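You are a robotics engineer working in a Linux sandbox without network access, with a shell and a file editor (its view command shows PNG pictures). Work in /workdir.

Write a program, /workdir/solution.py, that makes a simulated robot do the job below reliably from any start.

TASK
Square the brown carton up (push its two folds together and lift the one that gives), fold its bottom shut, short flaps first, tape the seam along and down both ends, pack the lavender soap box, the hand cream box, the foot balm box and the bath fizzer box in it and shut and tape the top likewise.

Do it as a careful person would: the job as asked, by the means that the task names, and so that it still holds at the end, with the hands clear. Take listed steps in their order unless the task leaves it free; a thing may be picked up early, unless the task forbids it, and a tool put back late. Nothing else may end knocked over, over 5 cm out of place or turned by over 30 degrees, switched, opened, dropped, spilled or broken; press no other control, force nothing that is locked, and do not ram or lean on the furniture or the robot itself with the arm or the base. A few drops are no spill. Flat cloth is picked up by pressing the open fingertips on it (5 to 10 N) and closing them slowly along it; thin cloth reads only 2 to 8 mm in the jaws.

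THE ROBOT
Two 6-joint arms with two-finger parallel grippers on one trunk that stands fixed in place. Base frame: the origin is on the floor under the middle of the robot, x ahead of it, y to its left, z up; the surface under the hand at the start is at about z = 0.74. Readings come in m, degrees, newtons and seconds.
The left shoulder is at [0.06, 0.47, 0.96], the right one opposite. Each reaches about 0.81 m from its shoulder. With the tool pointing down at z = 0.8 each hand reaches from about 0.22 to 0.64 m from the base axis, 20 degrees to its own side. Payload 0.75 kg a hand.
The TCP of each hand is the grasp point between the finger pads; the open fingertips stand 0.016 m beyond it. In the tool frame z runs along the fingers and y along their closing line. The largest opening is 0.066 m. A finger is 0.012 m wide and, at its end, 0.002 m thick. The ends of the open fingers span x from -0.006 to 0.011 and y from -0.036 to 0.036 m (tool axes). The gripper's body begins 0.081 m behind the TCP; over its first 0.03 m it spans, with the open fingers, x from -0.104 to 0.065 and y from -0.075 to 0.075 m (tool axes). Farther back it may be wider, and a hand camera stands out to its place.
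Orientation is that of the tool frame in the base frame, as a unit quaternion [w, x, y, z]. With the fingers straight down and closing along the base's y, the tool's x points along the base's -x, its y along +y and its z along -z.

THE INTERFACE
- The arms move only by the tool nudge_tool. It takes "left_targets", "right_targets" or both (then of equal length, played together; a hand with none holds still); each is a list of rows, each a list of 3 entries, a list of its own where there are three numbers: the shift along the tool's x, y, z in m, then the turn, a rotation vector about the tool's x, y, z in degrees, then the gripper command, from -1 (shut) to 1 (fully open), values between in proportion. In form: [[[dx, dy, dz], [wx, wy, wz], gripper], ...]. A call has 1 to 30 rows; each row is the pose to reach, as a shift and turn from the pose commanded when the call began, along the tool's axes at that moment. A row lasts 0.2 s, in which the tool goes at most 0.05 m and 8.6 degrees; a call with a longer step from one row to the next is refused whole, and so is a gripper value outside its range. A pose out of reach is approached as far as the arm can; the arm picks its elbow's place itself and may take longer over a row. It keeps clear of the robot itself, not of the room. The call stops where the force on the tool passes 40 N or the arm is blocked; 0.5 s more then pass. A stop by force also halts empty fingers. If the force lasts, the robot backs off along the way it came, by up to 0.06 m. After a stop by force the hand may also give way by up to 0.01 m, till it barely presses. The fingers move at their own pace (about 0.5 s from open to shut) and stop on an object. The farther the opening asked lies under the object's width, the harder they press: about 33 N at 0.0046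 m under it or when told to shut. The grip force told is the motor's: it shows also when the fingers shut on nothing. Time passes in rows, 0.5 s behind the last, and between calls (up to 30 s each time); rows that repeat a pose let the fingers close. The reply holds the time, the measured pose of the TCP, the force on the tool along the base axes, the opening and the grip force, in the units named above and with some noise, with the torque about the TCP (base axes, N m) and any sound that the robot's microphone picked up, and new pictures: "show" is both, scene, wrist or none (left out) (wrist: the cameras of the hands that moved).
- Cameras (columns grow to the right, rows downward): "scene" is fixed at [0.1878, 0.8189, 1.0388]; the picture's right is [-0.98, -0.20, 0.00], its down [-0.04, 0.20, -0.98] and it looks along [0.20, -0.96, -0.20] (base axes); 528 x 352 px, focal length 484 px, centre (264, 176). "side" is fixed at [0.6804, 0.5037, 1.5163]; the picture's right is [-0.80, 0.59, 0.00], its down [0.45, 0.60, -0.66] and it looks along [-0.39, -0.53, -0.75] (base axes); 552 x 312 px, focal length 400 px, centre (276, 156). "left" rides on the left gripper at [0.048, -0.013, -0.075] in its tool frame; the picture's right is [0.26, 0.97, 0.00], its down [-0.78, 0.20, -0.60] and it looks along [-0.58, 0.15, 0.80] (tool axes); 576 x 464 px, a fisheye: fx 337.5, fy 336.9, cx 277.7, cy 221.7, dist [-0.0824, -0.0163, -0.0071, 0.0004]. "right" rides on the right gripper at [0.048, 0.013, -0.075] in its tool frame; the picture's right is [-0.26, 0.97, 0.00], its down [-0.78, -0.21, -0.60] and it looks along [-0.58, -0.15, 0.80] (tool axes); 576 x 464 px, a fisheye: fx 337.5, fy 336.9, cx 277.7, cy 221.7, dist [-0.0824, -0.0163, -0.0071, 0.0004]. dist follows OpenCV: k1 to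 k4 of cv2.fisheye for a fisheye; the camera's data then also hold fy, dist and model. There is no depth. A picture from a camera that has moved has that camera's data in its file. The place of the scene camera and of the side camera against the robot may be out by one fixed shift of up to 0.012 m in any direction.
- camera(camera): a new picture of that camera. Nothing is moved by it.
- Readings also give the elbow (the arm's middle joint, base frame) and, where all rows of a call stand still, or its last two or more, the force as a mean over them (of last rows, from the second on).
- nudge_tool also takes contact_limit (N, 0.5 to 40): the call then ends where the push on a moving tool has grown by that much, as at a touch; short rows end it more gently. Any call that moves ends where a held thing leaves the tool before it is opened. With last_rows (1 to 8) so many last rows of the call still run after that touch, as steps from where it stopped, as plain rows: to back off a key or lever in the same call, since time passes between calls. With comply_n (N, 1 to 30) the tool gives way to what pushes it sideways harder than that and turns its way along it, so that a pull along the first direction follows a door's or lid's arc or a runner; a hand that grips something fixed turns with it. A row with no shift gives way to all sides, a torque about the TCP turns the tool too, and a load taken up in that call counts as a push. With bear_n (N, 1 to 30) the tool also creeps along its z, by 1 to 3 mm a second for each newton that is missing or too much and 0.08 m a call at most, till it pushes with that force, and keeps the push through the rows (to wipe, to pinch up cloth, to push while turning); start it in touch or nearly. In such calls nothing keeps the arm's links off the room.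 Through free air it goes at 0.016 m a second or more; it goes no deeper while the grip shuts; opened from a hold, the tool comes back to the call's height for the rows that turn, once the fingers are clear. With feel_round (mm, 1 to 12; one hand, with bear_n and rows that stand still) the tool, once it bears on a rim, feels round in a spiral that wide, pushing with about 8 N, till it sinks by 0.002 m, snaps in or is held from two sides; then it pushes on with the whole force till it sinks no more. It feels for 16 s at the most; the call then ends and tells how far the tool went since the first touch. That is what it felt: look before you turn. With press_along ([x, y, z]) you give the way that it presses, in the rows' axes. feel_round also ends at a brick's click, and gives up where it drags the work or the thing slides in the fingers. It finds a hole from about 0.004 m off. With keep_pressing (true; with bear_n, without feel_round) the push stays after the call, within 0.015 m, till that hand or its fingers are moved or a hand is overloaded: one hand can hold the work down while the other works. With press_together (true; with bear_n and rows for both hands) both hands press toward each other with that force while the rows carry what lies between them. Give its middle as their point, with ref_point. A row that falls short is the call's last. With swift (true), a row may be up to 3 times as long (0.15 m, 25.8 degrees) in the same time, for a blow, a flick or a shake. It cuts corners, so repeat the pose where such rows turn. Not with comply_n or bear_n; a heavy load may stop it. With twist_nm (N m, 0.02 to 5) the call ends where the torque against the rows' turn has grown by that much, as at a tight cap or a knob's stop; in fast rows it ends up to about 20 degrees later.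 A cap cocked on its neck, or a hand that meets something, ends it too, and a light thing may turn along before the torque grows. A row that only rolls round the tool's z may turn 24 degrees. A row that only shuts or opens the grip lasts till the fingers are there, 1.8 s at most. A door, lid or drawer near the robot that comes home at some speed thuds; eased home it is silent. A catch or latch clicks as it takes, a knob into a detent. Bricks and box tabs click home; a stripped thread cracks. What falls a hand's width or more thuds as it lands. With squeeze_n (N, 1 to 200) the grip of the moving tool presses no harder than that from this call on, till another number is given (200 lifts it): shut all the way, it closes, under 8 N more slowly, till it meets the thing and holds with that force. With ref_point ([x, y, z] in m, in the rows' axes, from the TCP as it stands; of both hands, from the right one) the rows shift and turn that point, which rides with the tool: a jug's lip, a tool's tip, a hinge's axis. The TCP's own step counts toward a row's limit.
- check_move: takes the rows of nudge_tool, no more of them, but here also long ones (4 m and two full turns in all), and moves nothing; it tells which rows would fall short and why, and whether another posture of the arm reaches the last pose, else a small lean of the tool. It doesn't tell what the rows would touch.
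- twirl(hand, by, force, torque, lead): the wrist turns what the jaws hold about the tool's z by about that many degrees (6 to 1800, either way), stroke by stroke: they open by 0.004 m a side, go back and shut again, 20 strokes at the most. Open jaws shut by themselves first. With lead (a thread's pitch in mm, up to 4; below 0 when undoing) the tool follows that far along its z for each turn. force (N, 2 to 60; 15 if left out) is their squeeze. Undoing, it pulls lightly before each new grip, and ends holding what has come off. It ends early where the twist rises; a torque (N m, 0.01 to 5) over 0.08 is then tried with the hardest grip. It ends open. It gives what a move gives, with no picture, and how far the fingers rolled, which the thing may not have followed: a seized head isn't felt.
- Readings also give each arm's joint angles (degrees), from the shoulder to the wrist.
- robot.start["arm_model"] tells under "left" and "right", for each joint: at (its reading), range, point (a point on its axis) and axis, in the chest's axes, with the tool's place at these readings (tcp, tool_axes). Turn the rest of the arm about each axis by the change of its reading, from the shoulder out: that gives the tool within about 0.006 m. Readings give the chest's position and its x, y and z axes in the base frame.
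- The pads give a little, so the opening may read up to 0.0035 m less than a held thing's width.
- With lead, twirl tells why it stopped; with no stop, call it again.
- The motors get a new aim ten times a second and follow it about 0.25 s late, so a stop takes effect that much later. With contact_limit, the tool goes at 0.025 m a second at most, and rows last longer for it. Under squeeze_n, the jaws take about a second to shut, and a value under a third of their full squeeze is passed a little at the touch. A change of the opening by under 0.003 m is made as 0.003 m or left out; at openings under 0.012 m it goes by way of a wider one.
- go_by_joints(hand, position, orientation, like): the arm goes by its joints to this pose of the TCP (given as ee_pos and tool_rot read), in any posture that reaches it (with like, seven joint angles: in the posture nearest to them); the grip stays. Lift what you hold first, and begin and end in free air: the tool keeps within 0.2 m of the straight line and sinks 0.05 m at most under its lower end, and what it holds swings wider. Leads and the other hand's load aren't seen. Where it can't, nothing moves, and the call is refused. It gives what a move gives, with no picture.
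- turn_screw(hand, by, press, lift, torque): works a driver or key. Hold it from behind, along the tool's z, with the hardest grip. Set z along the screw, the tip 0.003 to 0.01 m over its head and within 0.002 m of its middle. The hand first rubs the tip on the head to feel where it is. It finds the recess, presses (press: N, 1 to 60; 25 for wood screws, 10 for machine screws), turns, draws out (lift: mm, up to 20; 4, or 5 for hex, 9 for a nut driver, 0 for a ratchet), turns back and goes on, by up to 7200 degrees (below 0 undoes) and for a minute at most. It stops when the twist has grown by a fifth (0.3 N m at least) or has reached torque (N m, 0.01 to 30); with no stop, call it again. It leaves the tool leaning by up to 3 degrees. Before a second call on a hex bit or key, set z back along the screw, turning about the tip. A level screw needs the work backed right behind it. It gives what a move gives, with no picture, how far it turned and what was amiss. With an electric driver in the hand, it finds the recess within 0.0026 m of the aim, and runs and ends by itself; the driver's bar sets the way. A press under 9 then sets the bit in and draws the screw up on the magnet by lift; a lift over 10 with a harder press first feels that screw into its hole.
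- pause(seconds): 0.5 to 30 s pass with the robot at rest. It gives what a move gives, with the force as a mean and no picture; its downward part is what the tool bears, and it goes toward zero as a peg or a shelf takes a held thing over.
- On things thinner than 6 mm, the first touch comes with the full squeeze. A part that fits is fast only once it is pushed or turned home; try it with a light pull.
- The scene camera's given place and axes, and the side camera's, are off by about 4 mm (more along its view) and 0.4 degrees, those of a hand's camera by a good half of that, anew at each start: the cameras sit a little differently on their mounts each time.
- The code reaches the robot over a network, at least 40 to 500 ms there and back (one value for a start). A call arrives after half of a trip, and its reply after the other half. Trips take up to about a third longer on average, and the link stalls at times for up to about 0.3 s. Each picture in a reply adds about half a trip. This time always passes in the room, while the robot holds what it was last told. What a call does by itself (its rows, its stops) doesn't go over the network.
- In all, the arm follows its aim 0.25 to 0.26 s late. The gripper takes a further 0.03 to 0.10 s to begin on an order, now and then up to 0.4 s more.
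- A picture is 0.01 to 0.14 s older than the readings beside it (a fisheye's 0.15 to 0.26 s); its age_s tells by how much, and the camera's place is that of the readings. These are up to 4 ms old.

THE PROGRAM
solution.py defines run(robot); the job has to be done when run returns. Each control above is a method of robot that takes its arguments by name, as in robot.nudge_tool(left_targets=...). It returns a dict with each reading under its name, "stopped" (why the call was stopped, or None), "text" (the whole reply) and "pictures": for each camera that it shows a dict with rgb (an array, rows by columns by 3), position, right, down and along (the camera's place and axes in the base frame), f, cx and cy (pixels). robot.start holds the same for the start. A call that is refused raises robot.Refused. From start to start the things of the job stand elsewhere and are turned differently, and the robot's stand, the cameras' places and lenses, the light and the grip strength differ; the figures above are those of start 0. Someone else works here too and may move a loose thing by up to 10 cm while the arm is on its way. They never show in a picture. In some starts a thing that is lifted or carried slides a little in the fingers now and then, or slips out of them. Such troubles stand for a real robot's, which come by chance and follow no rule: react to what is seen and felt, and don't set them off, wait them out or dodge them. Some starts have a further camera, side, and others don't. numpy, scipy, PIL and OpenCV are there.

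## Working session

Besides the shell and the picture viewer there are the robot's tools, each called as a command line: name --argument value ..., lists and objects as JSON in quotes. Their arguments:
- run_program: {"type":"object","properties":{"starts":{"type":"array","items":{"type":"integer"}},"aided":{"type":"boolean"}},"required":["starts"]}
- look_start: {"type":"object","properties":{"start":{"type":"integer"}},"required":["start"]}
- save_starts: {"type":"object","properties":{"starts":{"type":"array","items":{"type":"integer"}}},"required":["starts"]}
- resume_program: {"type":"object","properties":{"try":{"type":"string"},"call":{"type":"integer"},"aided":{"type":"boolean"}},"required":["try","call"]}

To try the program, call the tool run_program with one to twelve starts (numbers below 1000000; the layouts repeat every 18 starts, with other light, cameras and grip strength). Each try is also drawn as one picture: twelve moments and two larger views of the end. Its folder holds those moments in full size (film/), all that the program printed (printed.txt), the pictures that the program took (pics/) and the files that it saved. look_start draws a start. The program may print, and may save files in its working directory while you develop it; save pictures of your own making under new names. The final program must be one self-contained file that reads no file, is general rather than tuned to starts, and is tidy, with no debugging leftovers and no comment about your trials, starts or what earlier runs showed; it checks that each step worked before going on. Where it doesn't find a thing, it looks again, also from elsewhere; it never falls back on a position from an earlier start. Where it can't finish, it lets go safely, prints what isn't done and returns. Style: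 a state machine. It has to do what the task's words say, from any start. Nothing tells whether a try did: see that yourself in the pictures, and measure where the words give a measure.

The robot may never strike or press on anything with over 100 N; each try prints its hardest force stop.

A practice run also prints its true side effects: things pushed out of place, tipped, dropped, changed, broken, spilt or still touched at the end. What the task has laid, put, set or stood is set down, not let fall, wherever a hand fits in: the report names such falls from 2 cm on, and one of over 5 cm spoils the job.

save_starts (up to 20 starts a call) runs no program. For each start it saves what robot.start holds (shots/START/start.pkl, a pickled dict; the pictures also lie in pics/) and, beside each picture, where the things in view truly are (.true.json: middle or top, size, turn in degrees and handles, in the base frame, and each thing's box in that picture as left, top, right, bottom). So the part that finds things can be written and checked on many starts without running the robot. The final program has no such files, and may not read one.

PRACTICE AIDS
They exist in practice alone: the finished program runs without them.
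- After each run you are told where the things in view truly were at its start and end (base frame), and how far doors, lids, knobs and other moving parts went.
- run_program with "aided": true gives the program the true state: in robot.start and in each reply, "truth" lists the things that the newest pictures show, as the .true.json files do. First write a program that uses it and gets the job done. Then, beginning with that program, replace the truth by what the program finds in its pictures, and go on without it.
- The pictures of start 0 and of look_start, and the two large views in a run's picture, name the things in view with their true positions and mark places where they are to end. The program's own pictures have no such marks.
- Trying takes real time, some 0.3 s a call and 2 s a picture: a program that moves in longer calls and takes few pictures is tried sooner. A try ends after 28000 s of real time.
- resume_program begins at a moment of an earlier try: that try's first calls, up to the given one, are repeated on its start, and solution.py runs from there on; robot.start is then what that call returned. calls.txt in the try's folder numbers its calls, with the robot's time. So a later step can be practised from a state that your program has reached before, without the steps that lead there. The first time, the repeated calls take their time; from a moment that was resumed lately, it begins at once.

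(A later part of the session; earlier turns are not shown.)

```bash
cd /workdir; cat src/80_job.py
```

```text
# ----------------------------------------------------------------- the job

SQUARING_PLACE, CREASING_PLACE = on_table(0.39, -0.05, -90), on_table(0.38, -0.1, 110)
BOTTOM_PLACE, PACKING_PLACE, TOP_PLACE = on_table(0.395, -0.08, 167), on_table(0.32, 0.01, 185), on_table(0.385, -0.11, 158)
SQUARING, BOTTOM, TOP = "squaring the carton", "shutting and taping the bottom", "shutting and taping the top"
TIDYING = "putting the tray back"
MOST_FAILURES, MOST_VISITS = 3, 12


class Job(Workbench):
    """The state machine. Each state is a method that returns the name of the next one, or raises Trouble."""

    def __init__(self, robot):
        super().__init__(robot)
        self.tray_home = self.gun_home = self.stroke = None
        self.to_do = [SQUARING, BOTTOM, *BOXES, TOP, TIDYING]
        self.visits, self.failures = Counter(), Counter()

    def step(self, state):
        print(state.replace("_", " "))
        self.visits[state] += 1
        try:
            following = getattr(self, state)()
        except (Trouble, self.robot.Refused) as trouble:
            print("  failed:", trouble)
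            self.failures[state] += 1
            following = "draw_back"
        return "give_up" if self.failures[state] > MOST_FAILURES or self.visits[following] > MOST_VISITS else following

    def done(self, part):
        self.to_do = [other for other in self.to_do if other != part]

    def survey(self):
        """Look over the table from high up and find the flat carton and the tray roughly."""
        self.views, self.sightings = [], []
        for y, tilt in ((0.16, -20), (0.16, -38), (0.44, -20)):
            self.move(Pose((0.28, y, 1.08), aim(0, tilt)), Pose((0.28, -y - 0.04, 1.08), aim(0, tilt)), speed=0.2)
            self.views += [self.look(hand) for hand in HANDS]
        (self.flat, flat_score), (self.tray, tray_score) = (max(map(spot, self.views), key=lambda found: found[1])
                                                            for spot in (spot_flat, spot_tray))
        expect(min(flat_score, tray_score) > 0.25, "the flat carton or the tray does not show")
        self.table = Table(self.views, [self.flat @ corners_of(*FLAT_BLOCK), self.tray @ TRAY_SHAPE])
        return "calibrate"

    def calibrate(self):
        """Learn how far the motors' readings are out: the right arm's from the flat carton, the left's from the tray."""
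        expect(self.sight("right", "flat", 9) > 4, "the right camera cannot make out the flat carton")
        expect(self.sight("left", "tray", 9) > 4, "the left camera cannot make out the tray")
        self.learn()
        return "take_stock"

    def take_stock(self):
        """Find the tape gun and the boxes, and map the free part of the table."""
        self.find_gun([view for view in self.views if view.hand == "right"])
        self.table = Table(self.views, [self.flat @ corners_of(*FLAT_BLOCK), self.tray @ TRAY_SHAPE]
                           + [self.gun @ corners_of(*part) for part in GUN_PARTS])
        self.find_boxes([view for view in self.views if view.hand == "left"][-5:], BOXES)
        self.tray_home, self.gun_home = self.tray_home or self.tray, self.gun_home or self.gun
        return "clear_tray"

    def clear_tray(self):
        """Slide the tray to the left, out of the carton's way."""
        def room(tray):
            return min(self.clearance(tray @ block_points(*TRAY_BLOCK), "tray", *BOXES) / 0.02, self.table.depth([tray.p]) / 0.005 - 17)

        x, y = self.tray.p[:2]
        goals = [on_table(a, b, self.tray.yaw) for b in np.arange(0.34, y + 0.04, -0.015)
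                 for a in sorted(np.arange(0.34, 0.52, 0.02), key=lambda a: abs(a - np.clip(x, 0.38, 0.44)))]
        goal = easiest(goals, room)
        if goal:
            self.forget("tray")
            self.slide_tray(goal)
            views = self.inspect("left", self.tray @ TRAY_SHAPE, 3)
            self.find_tray(views)
            self.find_boxes(views, BOXES)
        return "align_flat"

    def squaring_ease(self, flat):
        opened = Carton(flat @ lying(0), ON_FLAPS)
        room = min(self.clearance(flat @ block_points(*FLAT_BLOCK), "carton") / 0.015, 
                   self.table.depth(flat @ [(NEAR_FOLD, 0, 0), (FAR_FOLD, 0, 0)]) / 0.01 - 7)
        ease = room > 0 and min(room, self.ease(squaring_plan(flat) + straightening_plan(flat, 40), "carton"))
        plans = pinching_plans(opened, ["right"], [0], swinging_up(opened, CREASING_PLACE @ Pose(R=rot_z(180))), SWING_BEND)
        return ease and min(ease, max((self.ease(plan, "carton") for plan in plans), default=0))

    def align_flat(self):
        """Drag the flat carton to where both hands can work on its folds."""
        places = [moved(SQUARING_PLACE, x, y, yaw) for x in np.arange(-0.09, 0.12, 0.015) for y in np.arange(-0.135, 0.1, 0.015)
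                  for yaw in (0, -10, 10, -20, 20)]
        goal = easiest(by_distance(places, SQUARING_PLACE), self.squaring_ease)
        expect(goal, "there is no room to square the carton")
        if self.squaring_ease(self.flat) < 0.5 * self.squaring_ease(goal):
            way = slide_way(self.flat, goal, lambda place: self.clearance(place @ block_points(*FLAT_BLOCK), "carton"))
            expect(way, "there is no way to drag the flat carton")
            axes = {hand: [aim(SIDE[hand] * heading, tilt, roll) for tilt in (25, 12, 35) for heading in (70, 40, 90) for roll in (180, 90, -90)]
                    for hand in HANDS}
            self.forget("flat")
            if self.slide([self.flat] + way, {hand: product([(x, 0, FLAT_TOP)], axes[hand]) for hand, x in zip(HANDS, (-0.03, 0.17))}, 10, "carton"):
                self.flat = goal
            else:
                way = [Pose(place.p + (place.R - self.flat.R) @ FLAT_MIDDLE, self.flat.R) for place in [self.flat] + way[:9]]
                expect(self.slide(way, {"right": product([FLAT_MIDDLE], axes["right"])}, 10, "carton"), "the flat carton is out of reach")
                self.flat = way[-1]
        return "sight_flat"

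    def sight_flat(self):
        """Let both cameras see the flat carton, which also ties the two arms' errors together."""
        self.park("left")
        found = [self.sight(hand, "flat", 3) for hand in HANDS[::-1]]
        expect(found[0], "the flat carton does not show")
        self.learn()
        return "open_flat" if found[1] and self.squaring_ease(self.flat) > 0 else "align_flat"

    def open_flat(self):
        """Push the two folds together and lift the far one, which gives."""
        flat, force = self.flat, 6 + 4 * self.visits["open_flat"]
        for (hand, _, poses), opening in zip(squaring_plan(flat), (SHUT, OPEN)):
            self.go(hand, poses, opening)
        self.move(backstop(flat, -0.109, 0.02), poke(flat, 0.248, 0.02), speed=0.06)
        self.settle(*HANDS)
        self.move(backstop(flat, -0.109, 0.0025, 0, 4), poke(flat, 0.248, 0.007, 0, 7), speed=0.025)
        touches = backstop(flat, -0.09, 0.0025, 10, 4), poke(flat, 0.248, 0.007, 3, 7)
        self.move(*touches, speed=0.02)
        near, far = ((flat.inv() @ (self.arms[hand].pose @ touch.point))[0] for hand, touch in zip(HANDS, touches))
        expect(abs(far - near - 0.337) < 0.012, "the fingers are not on both folds")
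        self.move(backstop(flat, near, 0.0025, max(0.7 * force, 10), 5), poke(flat, far - 0.001, 0.025, force, 1), speed=0.03, hold=1)
        self.move(backstop(flat, near, 0.0025, force / 2, 4), [lift_fold(flat, near, a, force) for a in (25, 45, 65, 90)], speed=0.04)
        self.move(backstop(flat, near, 0.0025, 0, 3), [lift_fold(flat, near, a, 2) for a in (75, 60, 45, 33)], speed=0.06)
        self.move(backstop(flat, near - 0.04, 0.05), lift_fold(flat, near, 33, 0).shifted(flat.R @ (0.03, 0, 0.05)), speed=0.08)
        self.carton = Carton(flat @ Pose((near - NEAR_FOLD, 0, 0)) @ lying(49), ON_FLAPS, skew=49)
        self.find_carton(skew=12)
        return "straighten"

    def straighten(self):
        """Bend the walls well past square, so that they spring back to it."""
        flat, first = self.carton.rim @ lying(self.carton.skew).inv(), min(90 - self.carton.skew, 80)
        for (hand, _, poses), opening in zip(straightening_plan(flat, first), (SHUT, OPEN)):
            self.go(hand, poses, opening)
        self.move(backstop(flat, -0.112, 0.004), straddle(flat, NEAR_FOLD, first, back=0.02, up=0.005), speed=0.05)
        self.move(backstop(flat, NEAR_FOLD, 0.0025, 2, 4), speed=0.025)
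        stages = [(angle, 7, 3) for angle in np.linspace(first + 5, 85, 4)] + [(94, 8, 5), (94, 7, 18)]
        self.move(backstop(flat, NEAR_FOLD, 0.0025, 5, 4), [straddle(flat, NEAR_FOLD, *stage) for stage in stages], speed=0.06)
        self.move([backstop(flat, x, z) for x, z in ((-0.12, 0.015), (-0.16, 0.09), (-0.2, 0.16))], speed=0.12)
        angle = 94
        for stages in (((100, 5, 18), (112, 3, 16)),) + (((124, 1, 12), (136, 1, 12)),) * 3:
            flat = flat.shifted(self.right.miss(straddle(flat, NEAR_FOLD, angle)) * (1, 1, 0))
            self.move(right=[straddle(flat, NEAR_FOLD, max(a, angle), *forces) for a, *forces in stages], speed=0.05)
            height = (self.right.pose @ UPPER_FINGER)[2] - TABLE - 2 * BOARD
            angle = max(180 - np.degrees(np.arcsin(min(1, height / WIDTH))), 104)
            if angle > 132:
                break
        self.wait(4)
        flat = flat.shifted(self.right.miss(straddle(flat, NEAR_FOLD, angle)) * (1, 1, 0))
        self.move(right=[straddle(flat, NEAR_FOLD, a, 0, 2) for a in (125, 112, 100, 88)] + [straddle(flat, NEAR_FOLD, 86, up=0.06)], speed=0.05)
        self.carton = Carton(flat @ lying(0), ON_FLAPS)
        self.find_carton(skew=10)
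        expect(abs(self.carton.skew) < 9, "the carton is not square yet")
        return "stand_up"

    def stand_up(self):
        """Swing the lying carton up by a flap, bottom upward."""
        carton = self.carton
        self.done(SQUARING)
        for yaw, y, x in product((-70, -90), (-0.1, -0.14, -0.06, -0.19), (0.38, 0.35, 0.42)):
            rims = swinging_up(carton, on_table(x, y, yaw))
            if (self.carton_room(rims[-1]) > 0.5 and all(self.clearance(carton.at(rim).points(), "carton") > 0.01 for rim in rims[2:])
                    and self.pinch(["right"], [0], rims, SWING_BEND)):
                self.find_carton()
                return "fold_short_flaps"
        raise Trouble("the lying carton is out of reach")

    def closing_ease(self, carton):
        """For the bottom: long flaps, tape and turning over. For the top, where it cannot be moved in between: all flaps and tape."""
        plan = folding_plan(carton.rim, min(carton.angles[::2]) - 5) + taping_plan(carton.rim)
        if carton.depth == ON_BOTTOM:
            return self.ease(creasing_plan(carton) + plan, "carton")
        shut = Carton(carton.rim, carton.depth, [90] * 4)
        swept = np.vstack([shut.at(flipped(shut, angle, 0.02)).points() for angle in (45, 90, 135)])
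        return min(self.ease(plan + flipping_plan(shut), "carton"), self.clearance(swept, "carton") / 0.015)

    def fold_short_flaps(self):
        """Fold both short flaps in and crease them, so that they stay down."""
        if self.carton.depth == ON_FLAPS:
            self.place_carton(lambda carton: self.ease(creasing_plan(carton), "carton"), CREASING_PLACE)
        else:
            self.place_carton(self.closing_ease, TOP_PLACE)
        carton = self.carton
        for hand, _, poses in creasing_plan(carton):
            self.go(hand, poses, 0.054)
        self.work(crease, carton, (0, 0.055, 0.054, 0.015), speed=0.06)
        self.settle(*HANDS, within=0.003)
        self.work(crease, carton, *[(angle, radius, 0.054, 0, force) for angle, radius, force in (
            (0, 0.055, 0), (20, 0.052, 2), (45, 0.048, 3), (70, 0.044, 5), (90, 0.04, 6), (110, 0.038, 6))], speed=0.05)
        for angle, opening in ((130, 0.036), (145, 0.028), (155, 0.022)):
            self.work(crease, carton, (angle, 0.036, opening, 0, 7), opening=opening, speed=0.02, hold=2, squeeze_n=15)
        self.wait(5)
        self.work(crease, carton, (130, 0.036, 0.054), (90, 0.04, 0.054), (50, 0.05, 0.054, 0.02), opening=0.054, speed=0.06, squeeze_n=200)
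        self.rise(*HANDS, height=0.045)
        self.carton.angles[1::2] = 90
        return "fold_long_flaps"

    def fold_long_flaps(self):
        """Fold both long flaps over and leave the left hand holding them down."""
        self.find_carton()
        if self.carton.depth == ON_FLAPS:
            self.place_carton(self.closing_ease, BOTTOM_PLACE)
        rim, first = self.carton.rim, min(self.carton.angles[::2]) - 5
        for (hand, _, poses), opening in zip(folding_plan(rim, first), (OPEN, SHUT)):
            self.go(hand, poses, opening)
        self.work(fold, rim, (first, 0.055, 0.015), speed=0.06)
        self.settle(*HANDS, within=0.003)
        self.work(fold, rim, *[(angle, np.interp(angle, (35, 90), (0.055, 0.043)), 0, np.interp(angle, (-60, 35, 90), (0, 4, 8)))
                               for angle in np.linspace(first + 10, 90, 8)], speed=0.05)
        expect(all(self.arms[hand].miss(fold(rim, hand, 90, 0.043))[2] < 0.012 for hand in HANDS), "the long flaps do not go down")
        self.move([hold_seam(rim, *stage) for stage in ((0, 7, 7), (42, 7, 7), (42, 0, 15))], turn=20, hold=1)
        self.left.holds = "flaps"
        self.carton.angles[::2] = 90
        self.move(right=[fold(rim, "right", 90, 0.04, 0.01), fold(rim, "right", 90, 0.04, 0.06).shifted(rim.R @ (0, 0.04, 0))], speed=0.06)
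        return "fetch_gun"

    def fetch_gun(self):
        """Take the tape gun by its handle."""
        self.find_carton()
        for _ in range(3):
            grasp = self.gun @ GUN_GRASP
            self.go("right", [grasp.shifted(0, 0, 0.09), grasp], OPEN)
            place, share = fit_gun([self.look("right")], self.gun)
            if share > 0.4 and place.gap(self.gun)[0] < 0.015:
                break
            self.find_gun([])
        else:
            raise Trouble("the tape gun does not lie where it was seen")
        self.gun, grasp = place, place @ GUN_GRASP
        self.move(right=[grasp.shifted(0, 0, 0.05), grasp.shifted(0, 0, 0.01)], speed=0.06, opening=0.046)
        self.settle("right")
        self.move(right=grasp, speed=0.025, hold=1)
        self.settle("right", within=0.003)
        self.grip("right", SHUT, 6)
        expect(abs(self.right.width - HANDLE_WIDTH) < 0.005, "the fingers are not on the gun's handle")
        self.right.holds, self.right.load, self.right.source = "tape gun", GUN_LOAD, self.gun_home @ GUN_GRASP
        self.move(right=grasp.shifted(0, 0, 0.15), speed=0.05, hold=2)
        return "tape" if self.right.has_grip() and measure_hold(self.look("right"), self.right.pose) else "retake_gun"

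    def retake_gun(self):
        """The gun has slipped in the fingers or out of them: take it afresh."""
        self.empty_hand("right")
        return "fetch_gun"

    def tape(self):
        """Lead the gun up the far wall and along the seam."""
        rim = self.carton.rim
        self.go("right", taping_plan(rim)[0][2])
        hold = measure_hold(self.look("right"), self.right.pose)
        if not hold:
            return "retake_gun"
        stroke = self.stroke = Stroke(self, rim, hold, (-0.15, -0.03, -3, 0, 0))
        stroke.run((-0.128, -0.042, -3, 0, 0))
        stroke.correct(ALL_AXES)
        for x in np.arange(-0.1, -0.07, 0.005):
            stroke.run((x, -0.042, -3, 5, 0), speed=0.018)
            if "rip" in self.heard or stroke.twist() > 0.0018:
                break
        stroke.correct(ALONG_WALL)
        stroke.run((x, -0.012, -3, 5, 0), speed=0.018)
        stroke.correct(ALONG_WALL, 0.003)
        stroke.run((x, 0, -3, 5, 0), speed=0.018)
        for z in np.arange(SEAM - 0.002, 0.035, 0.004):
            stroke.run((-0.1, z, -3, 2, 0), speed=0.018)
            if stroke.twist() < 0.0004:
                break
        stroke.run((-0.092, z, -3, 1, -6), speed=0.018)
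        for x in (-0.075, -0.045, -0.012):
            stroke.run((x, SEAM, -3, 1, -7))
            stroke.correct(ALONG_TOP)
        self.rise("left", height=0.075)
        self.move([hold_down(rim, 0.06), hold_down(rim, 0, 3), hold_down(rim, 0, 16)], speed=0.06, hold=1)
        for x in (0.03, 0.07, 0.096):
            stroke.run((x, SEAM, -3, 1, -7))
            stroke.correct(ALONG_TOP)
        return "tape_end"

    def tape_end(self):
        """Lead the gun down the near wall and tip it back, which cuts the tape."""
        stroke = self.stroke
        stroke.run((0.102, SEAM, -3, 1, -5), (0.102, SEAM, 30, 0, -3), (0.102, SEAM, 60, 0, -2))
        stroke.correct(ALONG_TOP)
        stroke.run((0.122, SEAM - 0.004, 63, 0, -1), (0.131, -0.006, 66, 0, 0), speed=0.018)
        stroke.run((0.124 + 0.4 * stroke.uplift(), -0.014 - stroke.uplift(), 66, 0, 0), speed=0.018)
        stroke.correct(ALL_AXES)
        for z in (-0.016, -0.03, -0.046):
            stroke.run((END_WALL, min(z - stroke.uplift(), stroke.station[1]), 66, -5, 0), speed=0.015)
            stroke.correct(ALONG_WALL, 0.006)
        for lean in range(56, 10, -10):
            stroke.run((END_WALL, -0.046 - stroke.uplift() / 2, lean, -4, 0))
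            stroke.correct(ALONG_WALL, 0.01)
            if "snap" in self.heard:
                break
        stroke.extra[:] = 0
        stroke.run((0.135, -0.04, lean, 0, 0))
        stroke.run((0.135, 0.04, max(lean, 40), 0, 0), speed=0.06)
        return "return_gun"

    def return_gun(self):
        """Put the tape gun away and let go of the carton."""
        self.done(BOTTOM if self.carton.depth == ON_FLAPS else TOP)
        self.empty_hand("right")
        self.rise("left")
        self.left.holds = None
        return "turn_over" if self.carton.depth == ON_FLAPS else "clear_carton"

    def turn_over(self):
        """Squeeze the carton between the hands and turn it onto its taped bottom."""
        self.find_carton()
        carton = self.carton
        for (hand, _, poses), opening in zip(flipping_plan(carton), (SHUT, OPEN)):
            self.go(hand, poses, opening)
        self.settle(*HANDS)
        self.work(flip, carton, (0, 0), (0, 0, 0, 8), speed=0.03, hold=1)
        self.heard = ""
        for first in range(0, 180, 45):
            self.work(flip, carton, *[(angle, 0.02, 0, 8) for angle in np.linspace(first, first + 45, 5)], speed=0.08, turn=25)
            if "thud" in self.heard:
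                self.work(flip, carton, (first + 45, 0.02, 0.04), speed=0.05)
                break
        else:
            self.work(flip, carton, (180, -0.002, 0, 8), speed=0.04, hold=1)
            self.work(flip, carton, (180, 0, 0.04), speed=0.05)
        self.carton = Carton(standing(carton.rim, ON_BOTTOM), ON_BOTTOM)
        self.find_carton()
        return "spread_flaps"

    def packing_ease(self, carton):
        ease = self.ease(packing_plan(carton.rim), "carton")
        blocks = Carton(carton.rim, carton.depth, (-75, 0, -75, 0)).blocks()
        for name, place in self.boxes.items():
            ease = ease and min(ease, max(self.ease(plan, "carton", "tray", *BOXES, besides=blocks)
                                          for plan in picking_plans(place, BOXES[name])))
        return ease

    def spread_flaps(self):
        """Bend the long top flaps outward, to make room for the hand."""
        self.place_carton(lambda carton: self.ease(spreading_plan(carton.rim), "carton") and self.packing_ease(carton),
                          PACKING_PLACE, range(-70, 41, 10))
        rim = self.carton.rim
        for hand, _, poses in spreading_plan(rim):
            self.go(hand, poses, OPEN)
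        self.settle(*HANDS, within=0.003)
        self.work(spread, rim, (0, 0.05, 0.012), speed=0.04)
        self.work(spread, rim, *[(angle, 0.05, 0, min(angle / 30, 4)) for angle in range(10, 151, 20)], speed=0.05)
        self.work(spread, rim, *[(angle,) for angle in range(130, 49, -20)], speed=0.06)
        self.rise(*HANDS, height=0.08)
        self.carton.angles[::2] = -80
        self.find_carton()
        expect(max(self.carton.angles[::2]) < -60, "the long flaps stand in the way")
        return "pick_box"

    def pick_box(self):
        """Take the next box from the tray."""
        name = next(iter(self.boxes))
        box, arm, seat = BOXES[name], self.left, box_seat(self.carton.rim, BOXES[name])
        self.park("right")
        for _ in range(3):
            plans = sorted(picking_plans(self.boxes[name], box), key=lambda plan: plan[0][2][1].gap(seat)[1])
            plan = easiest(plans, lambda plan: 3 * self.ease(plan, name, "tray"))
            expect(plan, f"the {name} is out of reach")
            self.go("left", plan[0][2], OPEN)
            place, score = match_top([self.look("left")], box, self.boxes[name], 0.012, range(-6, 7, 2))
            if score > 0.25:
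                break
            self.find_boxes([], [name])
        else:
            raise Trouble(f"the {name} does not lie where it was seen")
        grasp = place @ self.boxes[name].inv() @ plan[0][2][1]
        self.move(grasp.shifted(0, 0, 0.03), speed=0.06, opening=box_opening(box))
        self.settle("left")
        self.move(grasp, speed=0.04)
        self.settle("left")
        self.grip("left", SHUT, 7, squeeze_n=12)
        expect(abs(arm.width - box.size[1]) < 0.006, f"the fingers are not on the {name}")
        arm.holds, arm.load, arm.source = name, box_grasp(box).inv() @ block_points(*box_block(box)), grasp
        self.boxes[name] = place
        self.move(grasp.shifted(0, 0, 0.08), speed=0.08, hold=1)
        expect(arm.has_grip(), f"the {name} has slipped out of the fingers")
        return "set_box"

    def set_box(self):
        """Set the box in the hand down in the carton."""
        arm = self.left
        name, seat = arm.holds, box_seat(self.carton.rim, BOXES[arm.holds])
        self.go("left", [seat.shifted(0, 0, 0.12), seat])
        self.settle("left", within=0.003)
        expect(not self.move(seat.shifted(0, 0, 0.04), speed=0.06), f"the {name} does not go into the carton")
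        self.settle("left", within=0.003)
        self.move(seat.shifted(0, 0, -0.002), speed=0.025, hold=1, contact_limit=12)
        expect(arm.pose.p[2] < seat.p[2] + 0.018, f"the {name} does not come down to the carton's floor")
        self.grip("left", arm.width + 0.009, 3, squeeze_n=200)
        arm.holds, arm.load = None, NO_LOAD
        del self.boxes[name]
        self.done(name)
        self.rise("left", height=0.12)
        if self.boxes:
            return "pick_box"
        self.find_carton()
        return "fold_short_flaps"

    def clear_carton(self):
        """Slide the finished carton away from where the tray belongs."""
        self.find_carton()
        carton, home = self.carton, Block(self.tray_home, *TRAY_BLOCK)

        def room(rim):
            return min(self.carton_room(rim), home.distance(carton.at(rim).points()) / 0.025)

        if room(carton.rim) < 0.5:
            shifts = sorted(product(np.arange(-0.04, 0.13, 0.02), np.arange(-0.26, 0, 0.02), [0]), key=np.linalg.norm)
            goal = easiest((carton.rim.shifted(shift) for shift in shifts), room)
            expect(goal, "there is no room for the finished carton")
            grips = product([(0, 0, BOARD)], [aim(heading, 20, roll) for heading in (60, 30, 90) for roll in (180, 90, -90)])
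            expect(self.slide([carton.rim.toward(goal, t) for t in (0, 0.5, 1)], {"right": grips}, 12, "carton"), "the carton is out of reach")
            self.carton = carton.at(goal)
            self.find_carton()
        return "return_tray"

    def return_tray(self):
        """Slide the tray back to where it stood."""
        for _ in range(3):
            self.find_tray(self.inspect("left", self.tray @ TRAY_SHAPE, 2))
            if self.tray.gap(self.tray_home)[0] < 0.025:
                self.done(TIDYING)
                return "finish"
            self.slide_tray(Pose(self.tray_home.p, self.tray.R))
        raise Trouble("the tray is not back in its place")

    def finish(self):
        """Take the hands clear."""
        for hand in HANDS:
            self.park(hand)
        return None

    # When a step has gone wrong.

    def empty_hand(self, hand):
        """Put back what a hand holds; if it has lost that, look for it."""
        arm = self.arms[hand]
        name = arm.holds
        if arm.has_grip():
            self.gun = self.gun_home if name == "tape gun" else self.gun
            self.put_back(hand)
            return
        arm.holds, arm.load, below = None, NO_LOAD, on_table(*arm.pose.p[:2], self.gun.yaw)
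        self.grip(hand, OPEN, 2, squeeze_n=200)
        if name == "tape gun":
            self.gun = below
            self.find_gun([])
        elif np.all(np.abs(self.carton.rim.inv() @ below.p)[:2] < BODY[:2] - 0.02):
            del self.boxes[name]
            self.done(name)
        else:
            self.find_boxes(self.inspect(hand, below @ TRAY_SHAPE, 3), [name])

    def draw_back(self):
        """Let go of the carton, get the hands into free air and empty them."""
        for hand, arm in self.arms.items():
            if arm.holds == "flaps":
                arm.holds = None
            if not arm.holds and arm.opening < 0.04 and arm.width > 0.001:
                self.grip(hand, 0.05, 3, squeeze_n=200)
            with suppress(Trouble):
                self.move(**{hand: [arm.pose, arm.pose @ Pose((0, 0, -0.02))]}, speed=0.06)
            with suppress(Trouble):
                self.rise(hand, height=np.clip(1.0 - arm.pose.p[2], 0.02, 0.1))
        for hand, arm in self.arms.items():
            if arm.holds:
                self.empty_hand(hand)
        return "look_again"

    def look_again(self):
        """See how the carton stands now and go on from there."""
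        if self.carton is None:
            return "survey"
        try:
            self.find_carton(12 if SQUARING in self.to_do else 3, self.carton.mishaps(BOTTOM not in self.to_do))
        except Trouble:
            if SQUARING not in self.to_do:
                raise
            self.carton = None
            return "survey"
        carton, long_flaps = self.carton, self.carton.angles[::2]
        if not carton.stands():
            return "straighten" if abs(carton.skew) > 9 else "stand_up"
        if carton.depth == ON_FLAPS and BOTTOM not in self.to_do:
            return "turn_over"
        if carton.depth == ON_BOTTOM and self.boxes:
            self.find_boxes(self.inspect("left", self.tray @ TRAY_SHAPE, 3), list(self.boxes))
            return "pick_box" if max(long_flaps) < -60 else "spread_flaps"
        if TOP in self.to_do:
            return "fold_long_flaps" if max(long_flaps) > 20 else "fold_short_flaps"
        return "clear_carton"

    def give_up(self):
        """Leave things as safe and tidy as can be, and tell what is not done."""
        for state in (self.draw_back, self.return_tray, self.finish) if self.tray_home else (self.draw_back, self.finish):
            with suppress(Trouble, self.robot.Refused):
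                state()
        print("Not done:", "; ".join(f"packing the {part}" if part in BOXES else part for part in self.to_do) or "taking the hands clear")
        return None


def run(robot):
    job, state = Job(robot), "survey"
    while state:
        state = job.step(state)
```

```bash
cd /workdir; cat src/20_motion.py src/65_gun.py
```

```text
# ------------------------------------------------------------------ motion

ROW_TIME, ROW_SHIFT, ROW_TURN, LONGEST_ROW = 0.2, 0.04, 6.5, vec(0.049, 8.4)
FELL_SHORT = "a row fell short"
OPEN, SHUT = 0.066, 0.0
FINGERTIP = vec(0.004, 0, 0.016)
NO_LOAD = np.zeros((0, 3))
JOINT_STIFFNESS = vec(1.25, 4.0, 3.5, 0.7, 1.5, 0.5)  # N m a degree


class Arm:
    """One arm. Poses are true ones; `errors` tells how the motors' readings differ from them."""

    def __init__(self, hand, reply):
        self.hand = hand
        self.errors = np.zeros(15)
        self.reply = reply
        self.sent = self.read_pose()
        self.opening = OPEN
        self.holds, self.load, self.source = None, NO_LOAD, None
        self.trim = np.zeros(6)
        self.drift = np.zeros(6)
        self.gains = np.ones(3)
        self.lens = View(reply["pictures"][hand], self)
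        self.q = self.joints()

    def read_pose(self):
        w, x, y, z = self.reply[self.hand + "_tool_rot"]
        return Pose(self.reply[self.hand + "_ee_pos"], Rotation.from_quat([x, y, z, w]).as_matrix())

    def read_joints(self):
        told = np.delete(self.reply[self.hand + "_joint angles"], 2) * JOINT_SIGN[self.hand]
        q = inverse(self.hand, self.read_pose(), told)
        return q if q is not None and np.abs(q - told).max() < 1 else told

    def joints(self):
        return self.read_joints() + self.errors[:6]

    def place(self, q):
        return forward(self.hand, q).shifted(self.errors[6:9])

    def solve(self, pose, near=None):
        return inverse(self.hand, pose.shifted(-self.errors[6:9]), near)

    @property
    def pose(self):
        """Where the tool is."""
        return self.place(self.joints())

    @property
    def target(self):
        """Where the tool was last asked to be."""
        return self.place(self.q)

    @property
    def width(self):
        return self.reply[self.hand + "_width"]

    @property
    def force(self):
        return np.array(self.reply[self.hand + "_ft_force"])

    def has_grip(self):
        """Whether there is still something between the fingers."""
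        return self.width > 0.012

    def miss(self, touch):
        """From where a touch should be to where that point of the tool is."""
        return self.pose @ touch.point - touch.at

    def slopes(self, q, point):
        """How a point of the tool moves with each joint, in m a radian."""
        return np.array([self.place(q + e) @ point - self.place(q) @ point for e in 0.01 * np.eye(6)]) / np.radians(0.01)

    def give(self, q, force, point):
        """How far the soft joints have to be overdriven to push with this force at a point of the tool."""
        return self.slopes(q, point) @ force / JOINT_STIFFNESS

    def stiffness(self, point):
        """The force it takes to displace a point of the tool, in N a metre."""
        slopes = self.slopes(self.q, point)
        return np.linalg.inv(slopes.T @ (np.radians(1 / JOINT_STIFFNESS)[:, None] * slopes))

    def pushing(self, pose):
        """The pose to ask for so that the tool pushes as a touch demands."""
        q = self.solve(pose, self.q) if isinstance(pose, Touch) else None
        return pose if q is None else self.place(q + self.give(q, pose.force, pose.point))

    def lag(self, q):
        """How far the joints are expected to rest from their command, by weight and friction."""
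        shoulder, elbow = gravity_load(self.hand, q)
        sag = vec(0, 0.14 * shoulder - 0.5, 0.1 * elbow - 0.3, 0.1, 0.1, 0)
        friction = vec(0.08, 0.2 + 0.08 * abs(shoulder), 0.28, 0.25, 0.2, 0.2)
        return sag - friction * self.drift

    def turn(self, change):
        """Note which way the joints go. A trim outlasts neither a reversal nor a long way."""
        drift = np.clip(self.drift + change / 0.3, -1, 1)
        self.trim, self.drift = self.trim * np.exp(-0.7 * np.abs(drift - self.drift) - np.abs(change).max() / 30), drift

    def command(self, q):
        """The pose to send so that the joints come to q. It steps over a straight wrist, on which a row would stall."""
        self.turn(q - self.q)
        self.q = q
        sent = q - self.errors[:6] - self.lag(q) + self.trim
        sent[4] = np.copysign(max(abs(sent[4]), 1.5), sent[4])
        return forward(self.hand, sent)

    def astray(self):
        """Whether the tool is farther from its command than soft joints can explain."""
        distance, angle = self.read_pose().gap(self.sent)
        return distance > 0.07 or angle > 14

    def halted(self, sent):
        """Take over the pose at which a call was stopped."""
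        self.sent = sent
        q = inverse(self.hand, sent, self.read_joints())
        q = (self.read_joints() if q is None else q) + self.errors[:6] - self.trim
        self.q = q + self.lag(q)


class Rig:
    """The two arms and their cameras."""

    def __init__(self, robot):
        self.robot = robot
        self.arms = {hand: Arm(hand, robot.start) for hand in HANDS}
        self.left, self.right = self.arms["left"], self.arms["right"]
        self.heard = ""

    def call(self, name, **arguments):
        reply = getattr(self.robot, name)(**arguments)
        for arm in self.arms.values():
            if arm.hand + "_ee_pos" in reply:
                arm.reply = reply
        self.heard += " ".join(re.findall(r"heard:( .*)", reply["text"]))
        return reply

    def wait(self, seconds=0.5):
        self.call("pause", seconds=seconds)

    def look(self, hand):
        """A picture from a hand's camera, taken when the hand has come to rest."""
        self.wait()
        return View(self.call("camera", camera=hand)["pictures"][hand], self.arms[hand])

    def play(self, tracks, **options):
        """Run rows of (joints, opening) for one or both hands. Returns why it stopped, or None."""
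        arms = [self.arms[hand] for hand in tracks]
        poses, openings = [[arm.sent for arm in arms]], [None]
        for row in zip(*tracks.values()):
            last, new = poses[-1], [arm.command(q) for arm, (q, _) in zip(arms, row)]
            count = int(np.max([np.array(a.gap(b)) / LONGEST_ROW for a, b in zip(last, new)])) + 1
            poses += [[a.toward(b, (i + 1) / count) for a, b in zip(last, new)] for i in range(count)]
            openings += [[opening for _, opening in row]] * count
        for first in range(0, len(poses) - 1, 28):
            sent, rows = list(zip(*poses[first:first + 29])), {}
            for arm, path, widths in zip(arms, sent, zip(*openings[first + 1:first + 29])):
                steps = [path[0].inv() @ pose for pose in path[1:]]
                rows[arm.hand + "_targets"] = [[s.p.tolist(), to_rotvec(s.R).tolist(), float(np.clip(2 * w / OPEN - 1, -1, 1))]
                                               for s, w in zip(steps, widths)]
                arm.sent, arm.opening = path[-1], widths[-1]
            reply = self.call("nudge_tool", **rows, **options)
            stopped = reply["stopped"]
            if not stopped and ("out of reach" in reply["text"] or any(arm.astray() for arm in arms)):
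                stopped = FELL_SHORT
            if stopped:
                for arm, path in zip(arms, sent):
                    arm.halted(self.stopped_at(arm, path, reply["text"]))
                return stopped
        return None

    @staticmethod
    def stopped_at(arm, poses, text):
        """The commanded pose after a stop: the measured one, or the point on the rows' line nearest to it."""
        here = arm.read_pose()
        row = re.search(r"in row (\d+)", text)
        if "on the row's line" not in text or not row:
            return here
        poses, nearest = poses[:int(row.group(1)) + 1], []
        for a, b in zip(poses, poses[1:]):
            step = b.p - a.p
            nearest.append(a.toward(b, np.clip((here.p - a.p) @ step / (step @ step + 1e-12), 0, 1)))
        return min(nearest, key=lambda pose: np.linalg.norm(pose.p - here.p))

    def move(self, left=None, right=None, speed=0.12, turn=30.0, hold=0, opening=None, **options):
        """Straight lines through poses (one, or a list) for one or both hands, in step with each other."""
        paths = {hand: list(map(self.arms[hand].pushing, path if isinstance(path, list) else [path]))
                 for hand, path in zip(HANDS, (left, right)) if path is not None}
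        tracks = {hand: [] for hand in paths}
        last = {hand: self.arms[hand].target for hand in paths}
        for k in range(max(map(len, paths.values()))):
            goal = {hand: path[min(k, len(path) - 1)] for hand, path in paths.items()}
            distance, angle = np.max([last[hand].gap(goal[hand]) for hand in paths], axis=0)
            count = max(1, int(np.ceil(max(distance / min(speed * ROW_TIME, ROW_SHIFT * 0.8),
                                           angle / min(turn * ROW_TIME, ROW_TURN)) - 1e-3)))
            for hand, track in tracks.items():
                arm = self.arms[hand]
                for i in range(count):
                    q = arm.solve(last[hand].toward(goal[hand], (i + 1) / count), track[-1][0] if track else arm.q)
                    if joint_margin(q - arm.errors[:6] if q is not None else None) < 0:
                        raise Trouble(f"the {hand} hand cannot reach {np.round(goal[hand].p, 3)}")
                    track.append((q, arm.opening if opening is None else opening))
            last = goal
        return self.play({hand: track + track[-1:] * hold for hand, track in tracks.items()}, **options)

    def swing(self, hand, postures):
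        """Go by the joints through these postures."""
        arm, track = self.arms[hand], []
        for last, q in zip([arm.q] + postures, postures):
            fine = [arm.place(between) for between in np.linspace(last, q, 9)]
            distance, angle = 8 * np.max([a.gap(b) for a, b in zip(fine, fine[1:])], axis=0)
            straight = np.abs(np.linspace(last[4], q[4], 50) - arm.errors[4]).min() < 4
            rows = max(distance / (ROW_SHIFT * 0.8), angle / ROW_TURN, np.abs(q - last).max() / 8, 1) * (1.5 if straight else 1)
            track += list(np.linspace(last, q, 1 + int(np.ceil(rows)))[1:])
        return self.play({hand: [(q, arm.opening) for q in track]})

    def grip(self, hand, opening, hold=4, **options):
        return self.play({hand: [(self.arms[hand].q, opening)] * hold}, **options)

    def settle(self, *hands, within=0.002):
        """In free air: trim the command till the tool rests where it was asked to."""
        for _ in range(4):
            off = [self.arms[hand] for hand in hands]
            off = [arm for arm in off if np.any(np.array(arm.pose.gap(arm.target)) > (within, 1.0))]
            if not off:
                return
            for arm in off:
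                change, trim = arm.q - arm.joints(), arm.trim
                arm.turn(change * (np.abs(change) > 0.1))
                arm.trim = np.clip(trim + 0.8 * change, -2.5, 2.5)
            self.play({arm.hand: [(arm.q, arm.opening)] * 2 for arm in off})


# ------------------------------------------------------------ the tape gun
# Its frame lies on the table under its middle, x from the handle to the roller. It is taken by the handle from above;
# when lifted it swivels in the fingers till the handle's end meets the hand. Upright, its weight twists it a little.

ROLLER, ROLLER_RADIUS = vec(0.1415, -0.0505, 0.029), 0.012
GUN_WEIGHT, GUN_MIDDLE, GUN_HANDLE, HANDLE_WIDTH = 4.5, vec(0.02, 0, 0.029), vec(-0.05, -0.018, 0.029), 0.022
GUN_PARTS = [((-0.154, -0.03, 0.01), (-0.03, -0.007, 0.048)), ((-0.02, -0.047, 0), (0.09, 0.063, 0.058)),
             ((0.09, -0.063, 0), (0.154, -0.025, 0.058))]
END_WALL, SEAM = BODY[0] + ROLLER_RADIUS, BOARD + ROLLER_RADIUS
ALL_AXES, ALONG_TOP, ALONG_WALL = vec(1, 1, 1), vec(1, 1, 0), vec(0, 1, 1)


def gun_grasp(height):
    """The tool's pose in the gun's frame, with the fingertips so high over the table."""
    return placed(FINGERTIP, aim(0), (-0.058, -0.018, height))


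def gun_hold(height):
    """The tool's pose in the frame of the gun once that has swivelled."""
    pivot = vec(0.003, 0, 0.008)
    return gun_grasp(height) @ Pose(pivot, rot_y(-32 - 600 * height)) @ Pose(-pivot)


def drum(x, y, radius, low, high):
    return np.array([(x + radius * c, y + radius * s, z) for c, s in map(cos_sin, range(0, 360, 15)) for z in (low, high)])


GUN_GRASP, GUN_HOLD = gun_grasp(0.007), gun_hold(0.005)
GUN_LOAD = GUN_HOLD.inv() @ np.vstack([block_points(*part, 0.03) for part in GUN_PARTS])
GUN_SHAPE = [np.array([(x, -0.018 + sy * y, 0.0295 + sz * z) for x in (-0.1535, -0.033)
                       for y, z in ((0.011, 0.0125), (0.007, 0.0165)) for sy in (-1, 1) for sz in (-1, 1)]),
             drum(0.035, 0.008, 0.054, 0.005, 0.055), drum(0.14, -0.052, ROLLER_RADIUS, 0.005, 0.053)]


def fit_gun(views, guess):
    """The gun's place on the table near a guess, and the share of its outline that fits."""
    x, share, count = fit_outline(views, is_not_mat, lambda x: [moved(guess, *x) @ part for part in GUN_SHAPE], vec(0.02, 0.02, 8))
    return moved(guess, *x), share * (count > 50)


def spot_gun(view):
    """The gun's place, found by its red handle, and the share of its outline that fits."""
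    grid, handle = plan_grid(on_table(0.42, -0.52, 0), 0.32, 0.004, 0.035), GUN_SHAPE[0].mean(0) * (1, 1, 0)
    place = match_plan(view.sample(view.evidence(is_red), grid), grid, [GUN_SHAPE[0] - handle], range(0, 180, 4))[0]
    return max((fit_gun([view], place @ Pose(R=rot_z(turn)) @ Pose(-handle)) for turn in (0, 180)), key=lambda fit: fit[1])


def measure_hold(view, tool):
    """How the gun sits in the hand, from the rim of its roll, which shows between the fingers; None if it does not."""
    tape = view.evidence(is_tape)
    band = np.array([[(-0.015, y, 0.055 + z) for y in np.linspace(-0.029, -0.017, 9)] for z in np.linspace(-0.002, 0.002, 8)])

    def contrast(hold):
        values = view.sample(tape, tool @ hold.inv() @ band)
        return values[:4].mean() - values[4:].mean()

    hold = max(map(gun_hold, np.arange(-0.005, 0.016, 0.0004)), key=contrast)
    return hold if contrast(hold) > 0.5 else None


def gun_hand(rim, x, z, lean, hold=GUN_HOLD):
    """The tool pose that sets the roller at x, z in the rim's frame, the gun leaning forward by so much."""
    upright = np.array([[1.0, 0, 0], [0, 0, 1], [0, -1, 0]])
    gun = rim @ placed(ROLLER, upright @ rot_z(90 + lean), (x, 0, z))
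    return gun @ Pose(GUN_HANDLE, rot_z(7.5 * cos_sin(lean)[1])) @ Pose(-GUN_HANDLE) @ hold


class Stroke:
    """Leads the gun's roller along the seam through stations (x, z, lean, push along x, push along z)."""

    def __init__(self, rig, rim, hold, station):
        self.rig, self.arm, self.rim, self.hold = rig, rig.right, rim, hold
        self.roller, self.middle = hold.inv() @ ROLLER, hold.inv() @ GUN_MIDDLE
        self.station, self.extra = np.array(station, float), np.zeros(3)
        self.q = self.arm.solve(gun_hand(rim, *station[:3]), self.arm.q)
        self.width, rig.heard = self.arm.width, ""

    def posture(self, station):
        """Joint angles that put the roller in place and, near a straight wrist, give up a little of the gun's bearing."""
        wanted, last = gun_hand(self.rim, *station[:3], self.hold), self.q

        def misfit(q):
            tool = self.arm.place(q)
            return np.r_[(tool @ self.roller - wanted @ self.roller) / 0.0003, to_rotvec(wanted.R.T @ tool.R) / 3,
                         (q - last) / vec(30, 30, 30, 2.5, 30, 30)]

        self.q = least_squares(misfit, last).x
        push = self.rim.R @ (vec(station[3], 0, station[4]) + self.extra)
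        return self.q + self.arm.give(self.q, vec(0, 0, GUN_WEIGHT), self.middle) + self.arm.give(self.q, push, self.roller)

    def run(self, *stations, speed=0.025):
        track = []
        for station in map(np.array, stations):
            step = np.abs(station - self.station)
            count = int(np.ceil(max(np.hypot(*step[:2]) / speed / ROW_TIME, step[2] / 12 / ROW_TIME, step[3:].max() / 2, 1)))
            track += [self.posture(self.station + (station - self.station) * (i + 1) / count) for i in range(count)]
            self.station = station.astype(float)
        stopped = self.rig.play({"right": [(q, SHUT) for q in track + track[-1:]]})
        if stopped:
            raise Trouble(f"the tape gun was stopped: {stopped}")

    def error(self):
        """From where the roller is to where it should be, in the rim's frame."""
        return self.rim.R.T @ (gun_hand(self.rim, *self.station[:3], self.hold) @ self.roller - self.arm.pose @ self.roller)

    def twist(self):
        """How far the handle forces the jaws apart, which it does from about 2 N across the gun."""
        return self.arm.width - self.width

    def uplift(self):
        """With the gun leaning forward: how much higher the roller is, by the twist it has, than its station says."""
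        return np.interp(self.twist(), (0, 0.0002, 0.002), (0.021, 0.014, -0.012)) * cos_sin(self.station[2])[1] / 0.91

    def correct(self, free, within=0.004):
        """Push against whatever holds the roller off its station along the free axes."""
        for _ in range(4):
            error = self.error() * free
            if np.abs(error).max() < within:
                return
            stiffness = self.rim.R.T @ self.arm.stiffness(self.roller) @ self.rim.R
            self.extra = np.clip(self.extra + 0.7 * (stiffness @ error) * free, -10, 10)
            self.run(self.station)


def taping_plan(rim):
    """The stroke in two runs, since the wrist passes through straight as the gun leans forward."""
    upright = ((-0.15, -0.03, -3), (-END_WALL, -0.04, -3), (-END_WALL, SEAM, -3), (0, SEAM, -3), (0.09, SEAM, -3))
    leaning = ((0.135, -0.02, 66), (END_WALL, -0.04, 66))
    return [("right", np.vstack([hand_points(HANDLE_WIDTH), GUN_LOAD]), [gun_hand(rim, *station) for station in run])
            for run in (upright, leaning)]
```

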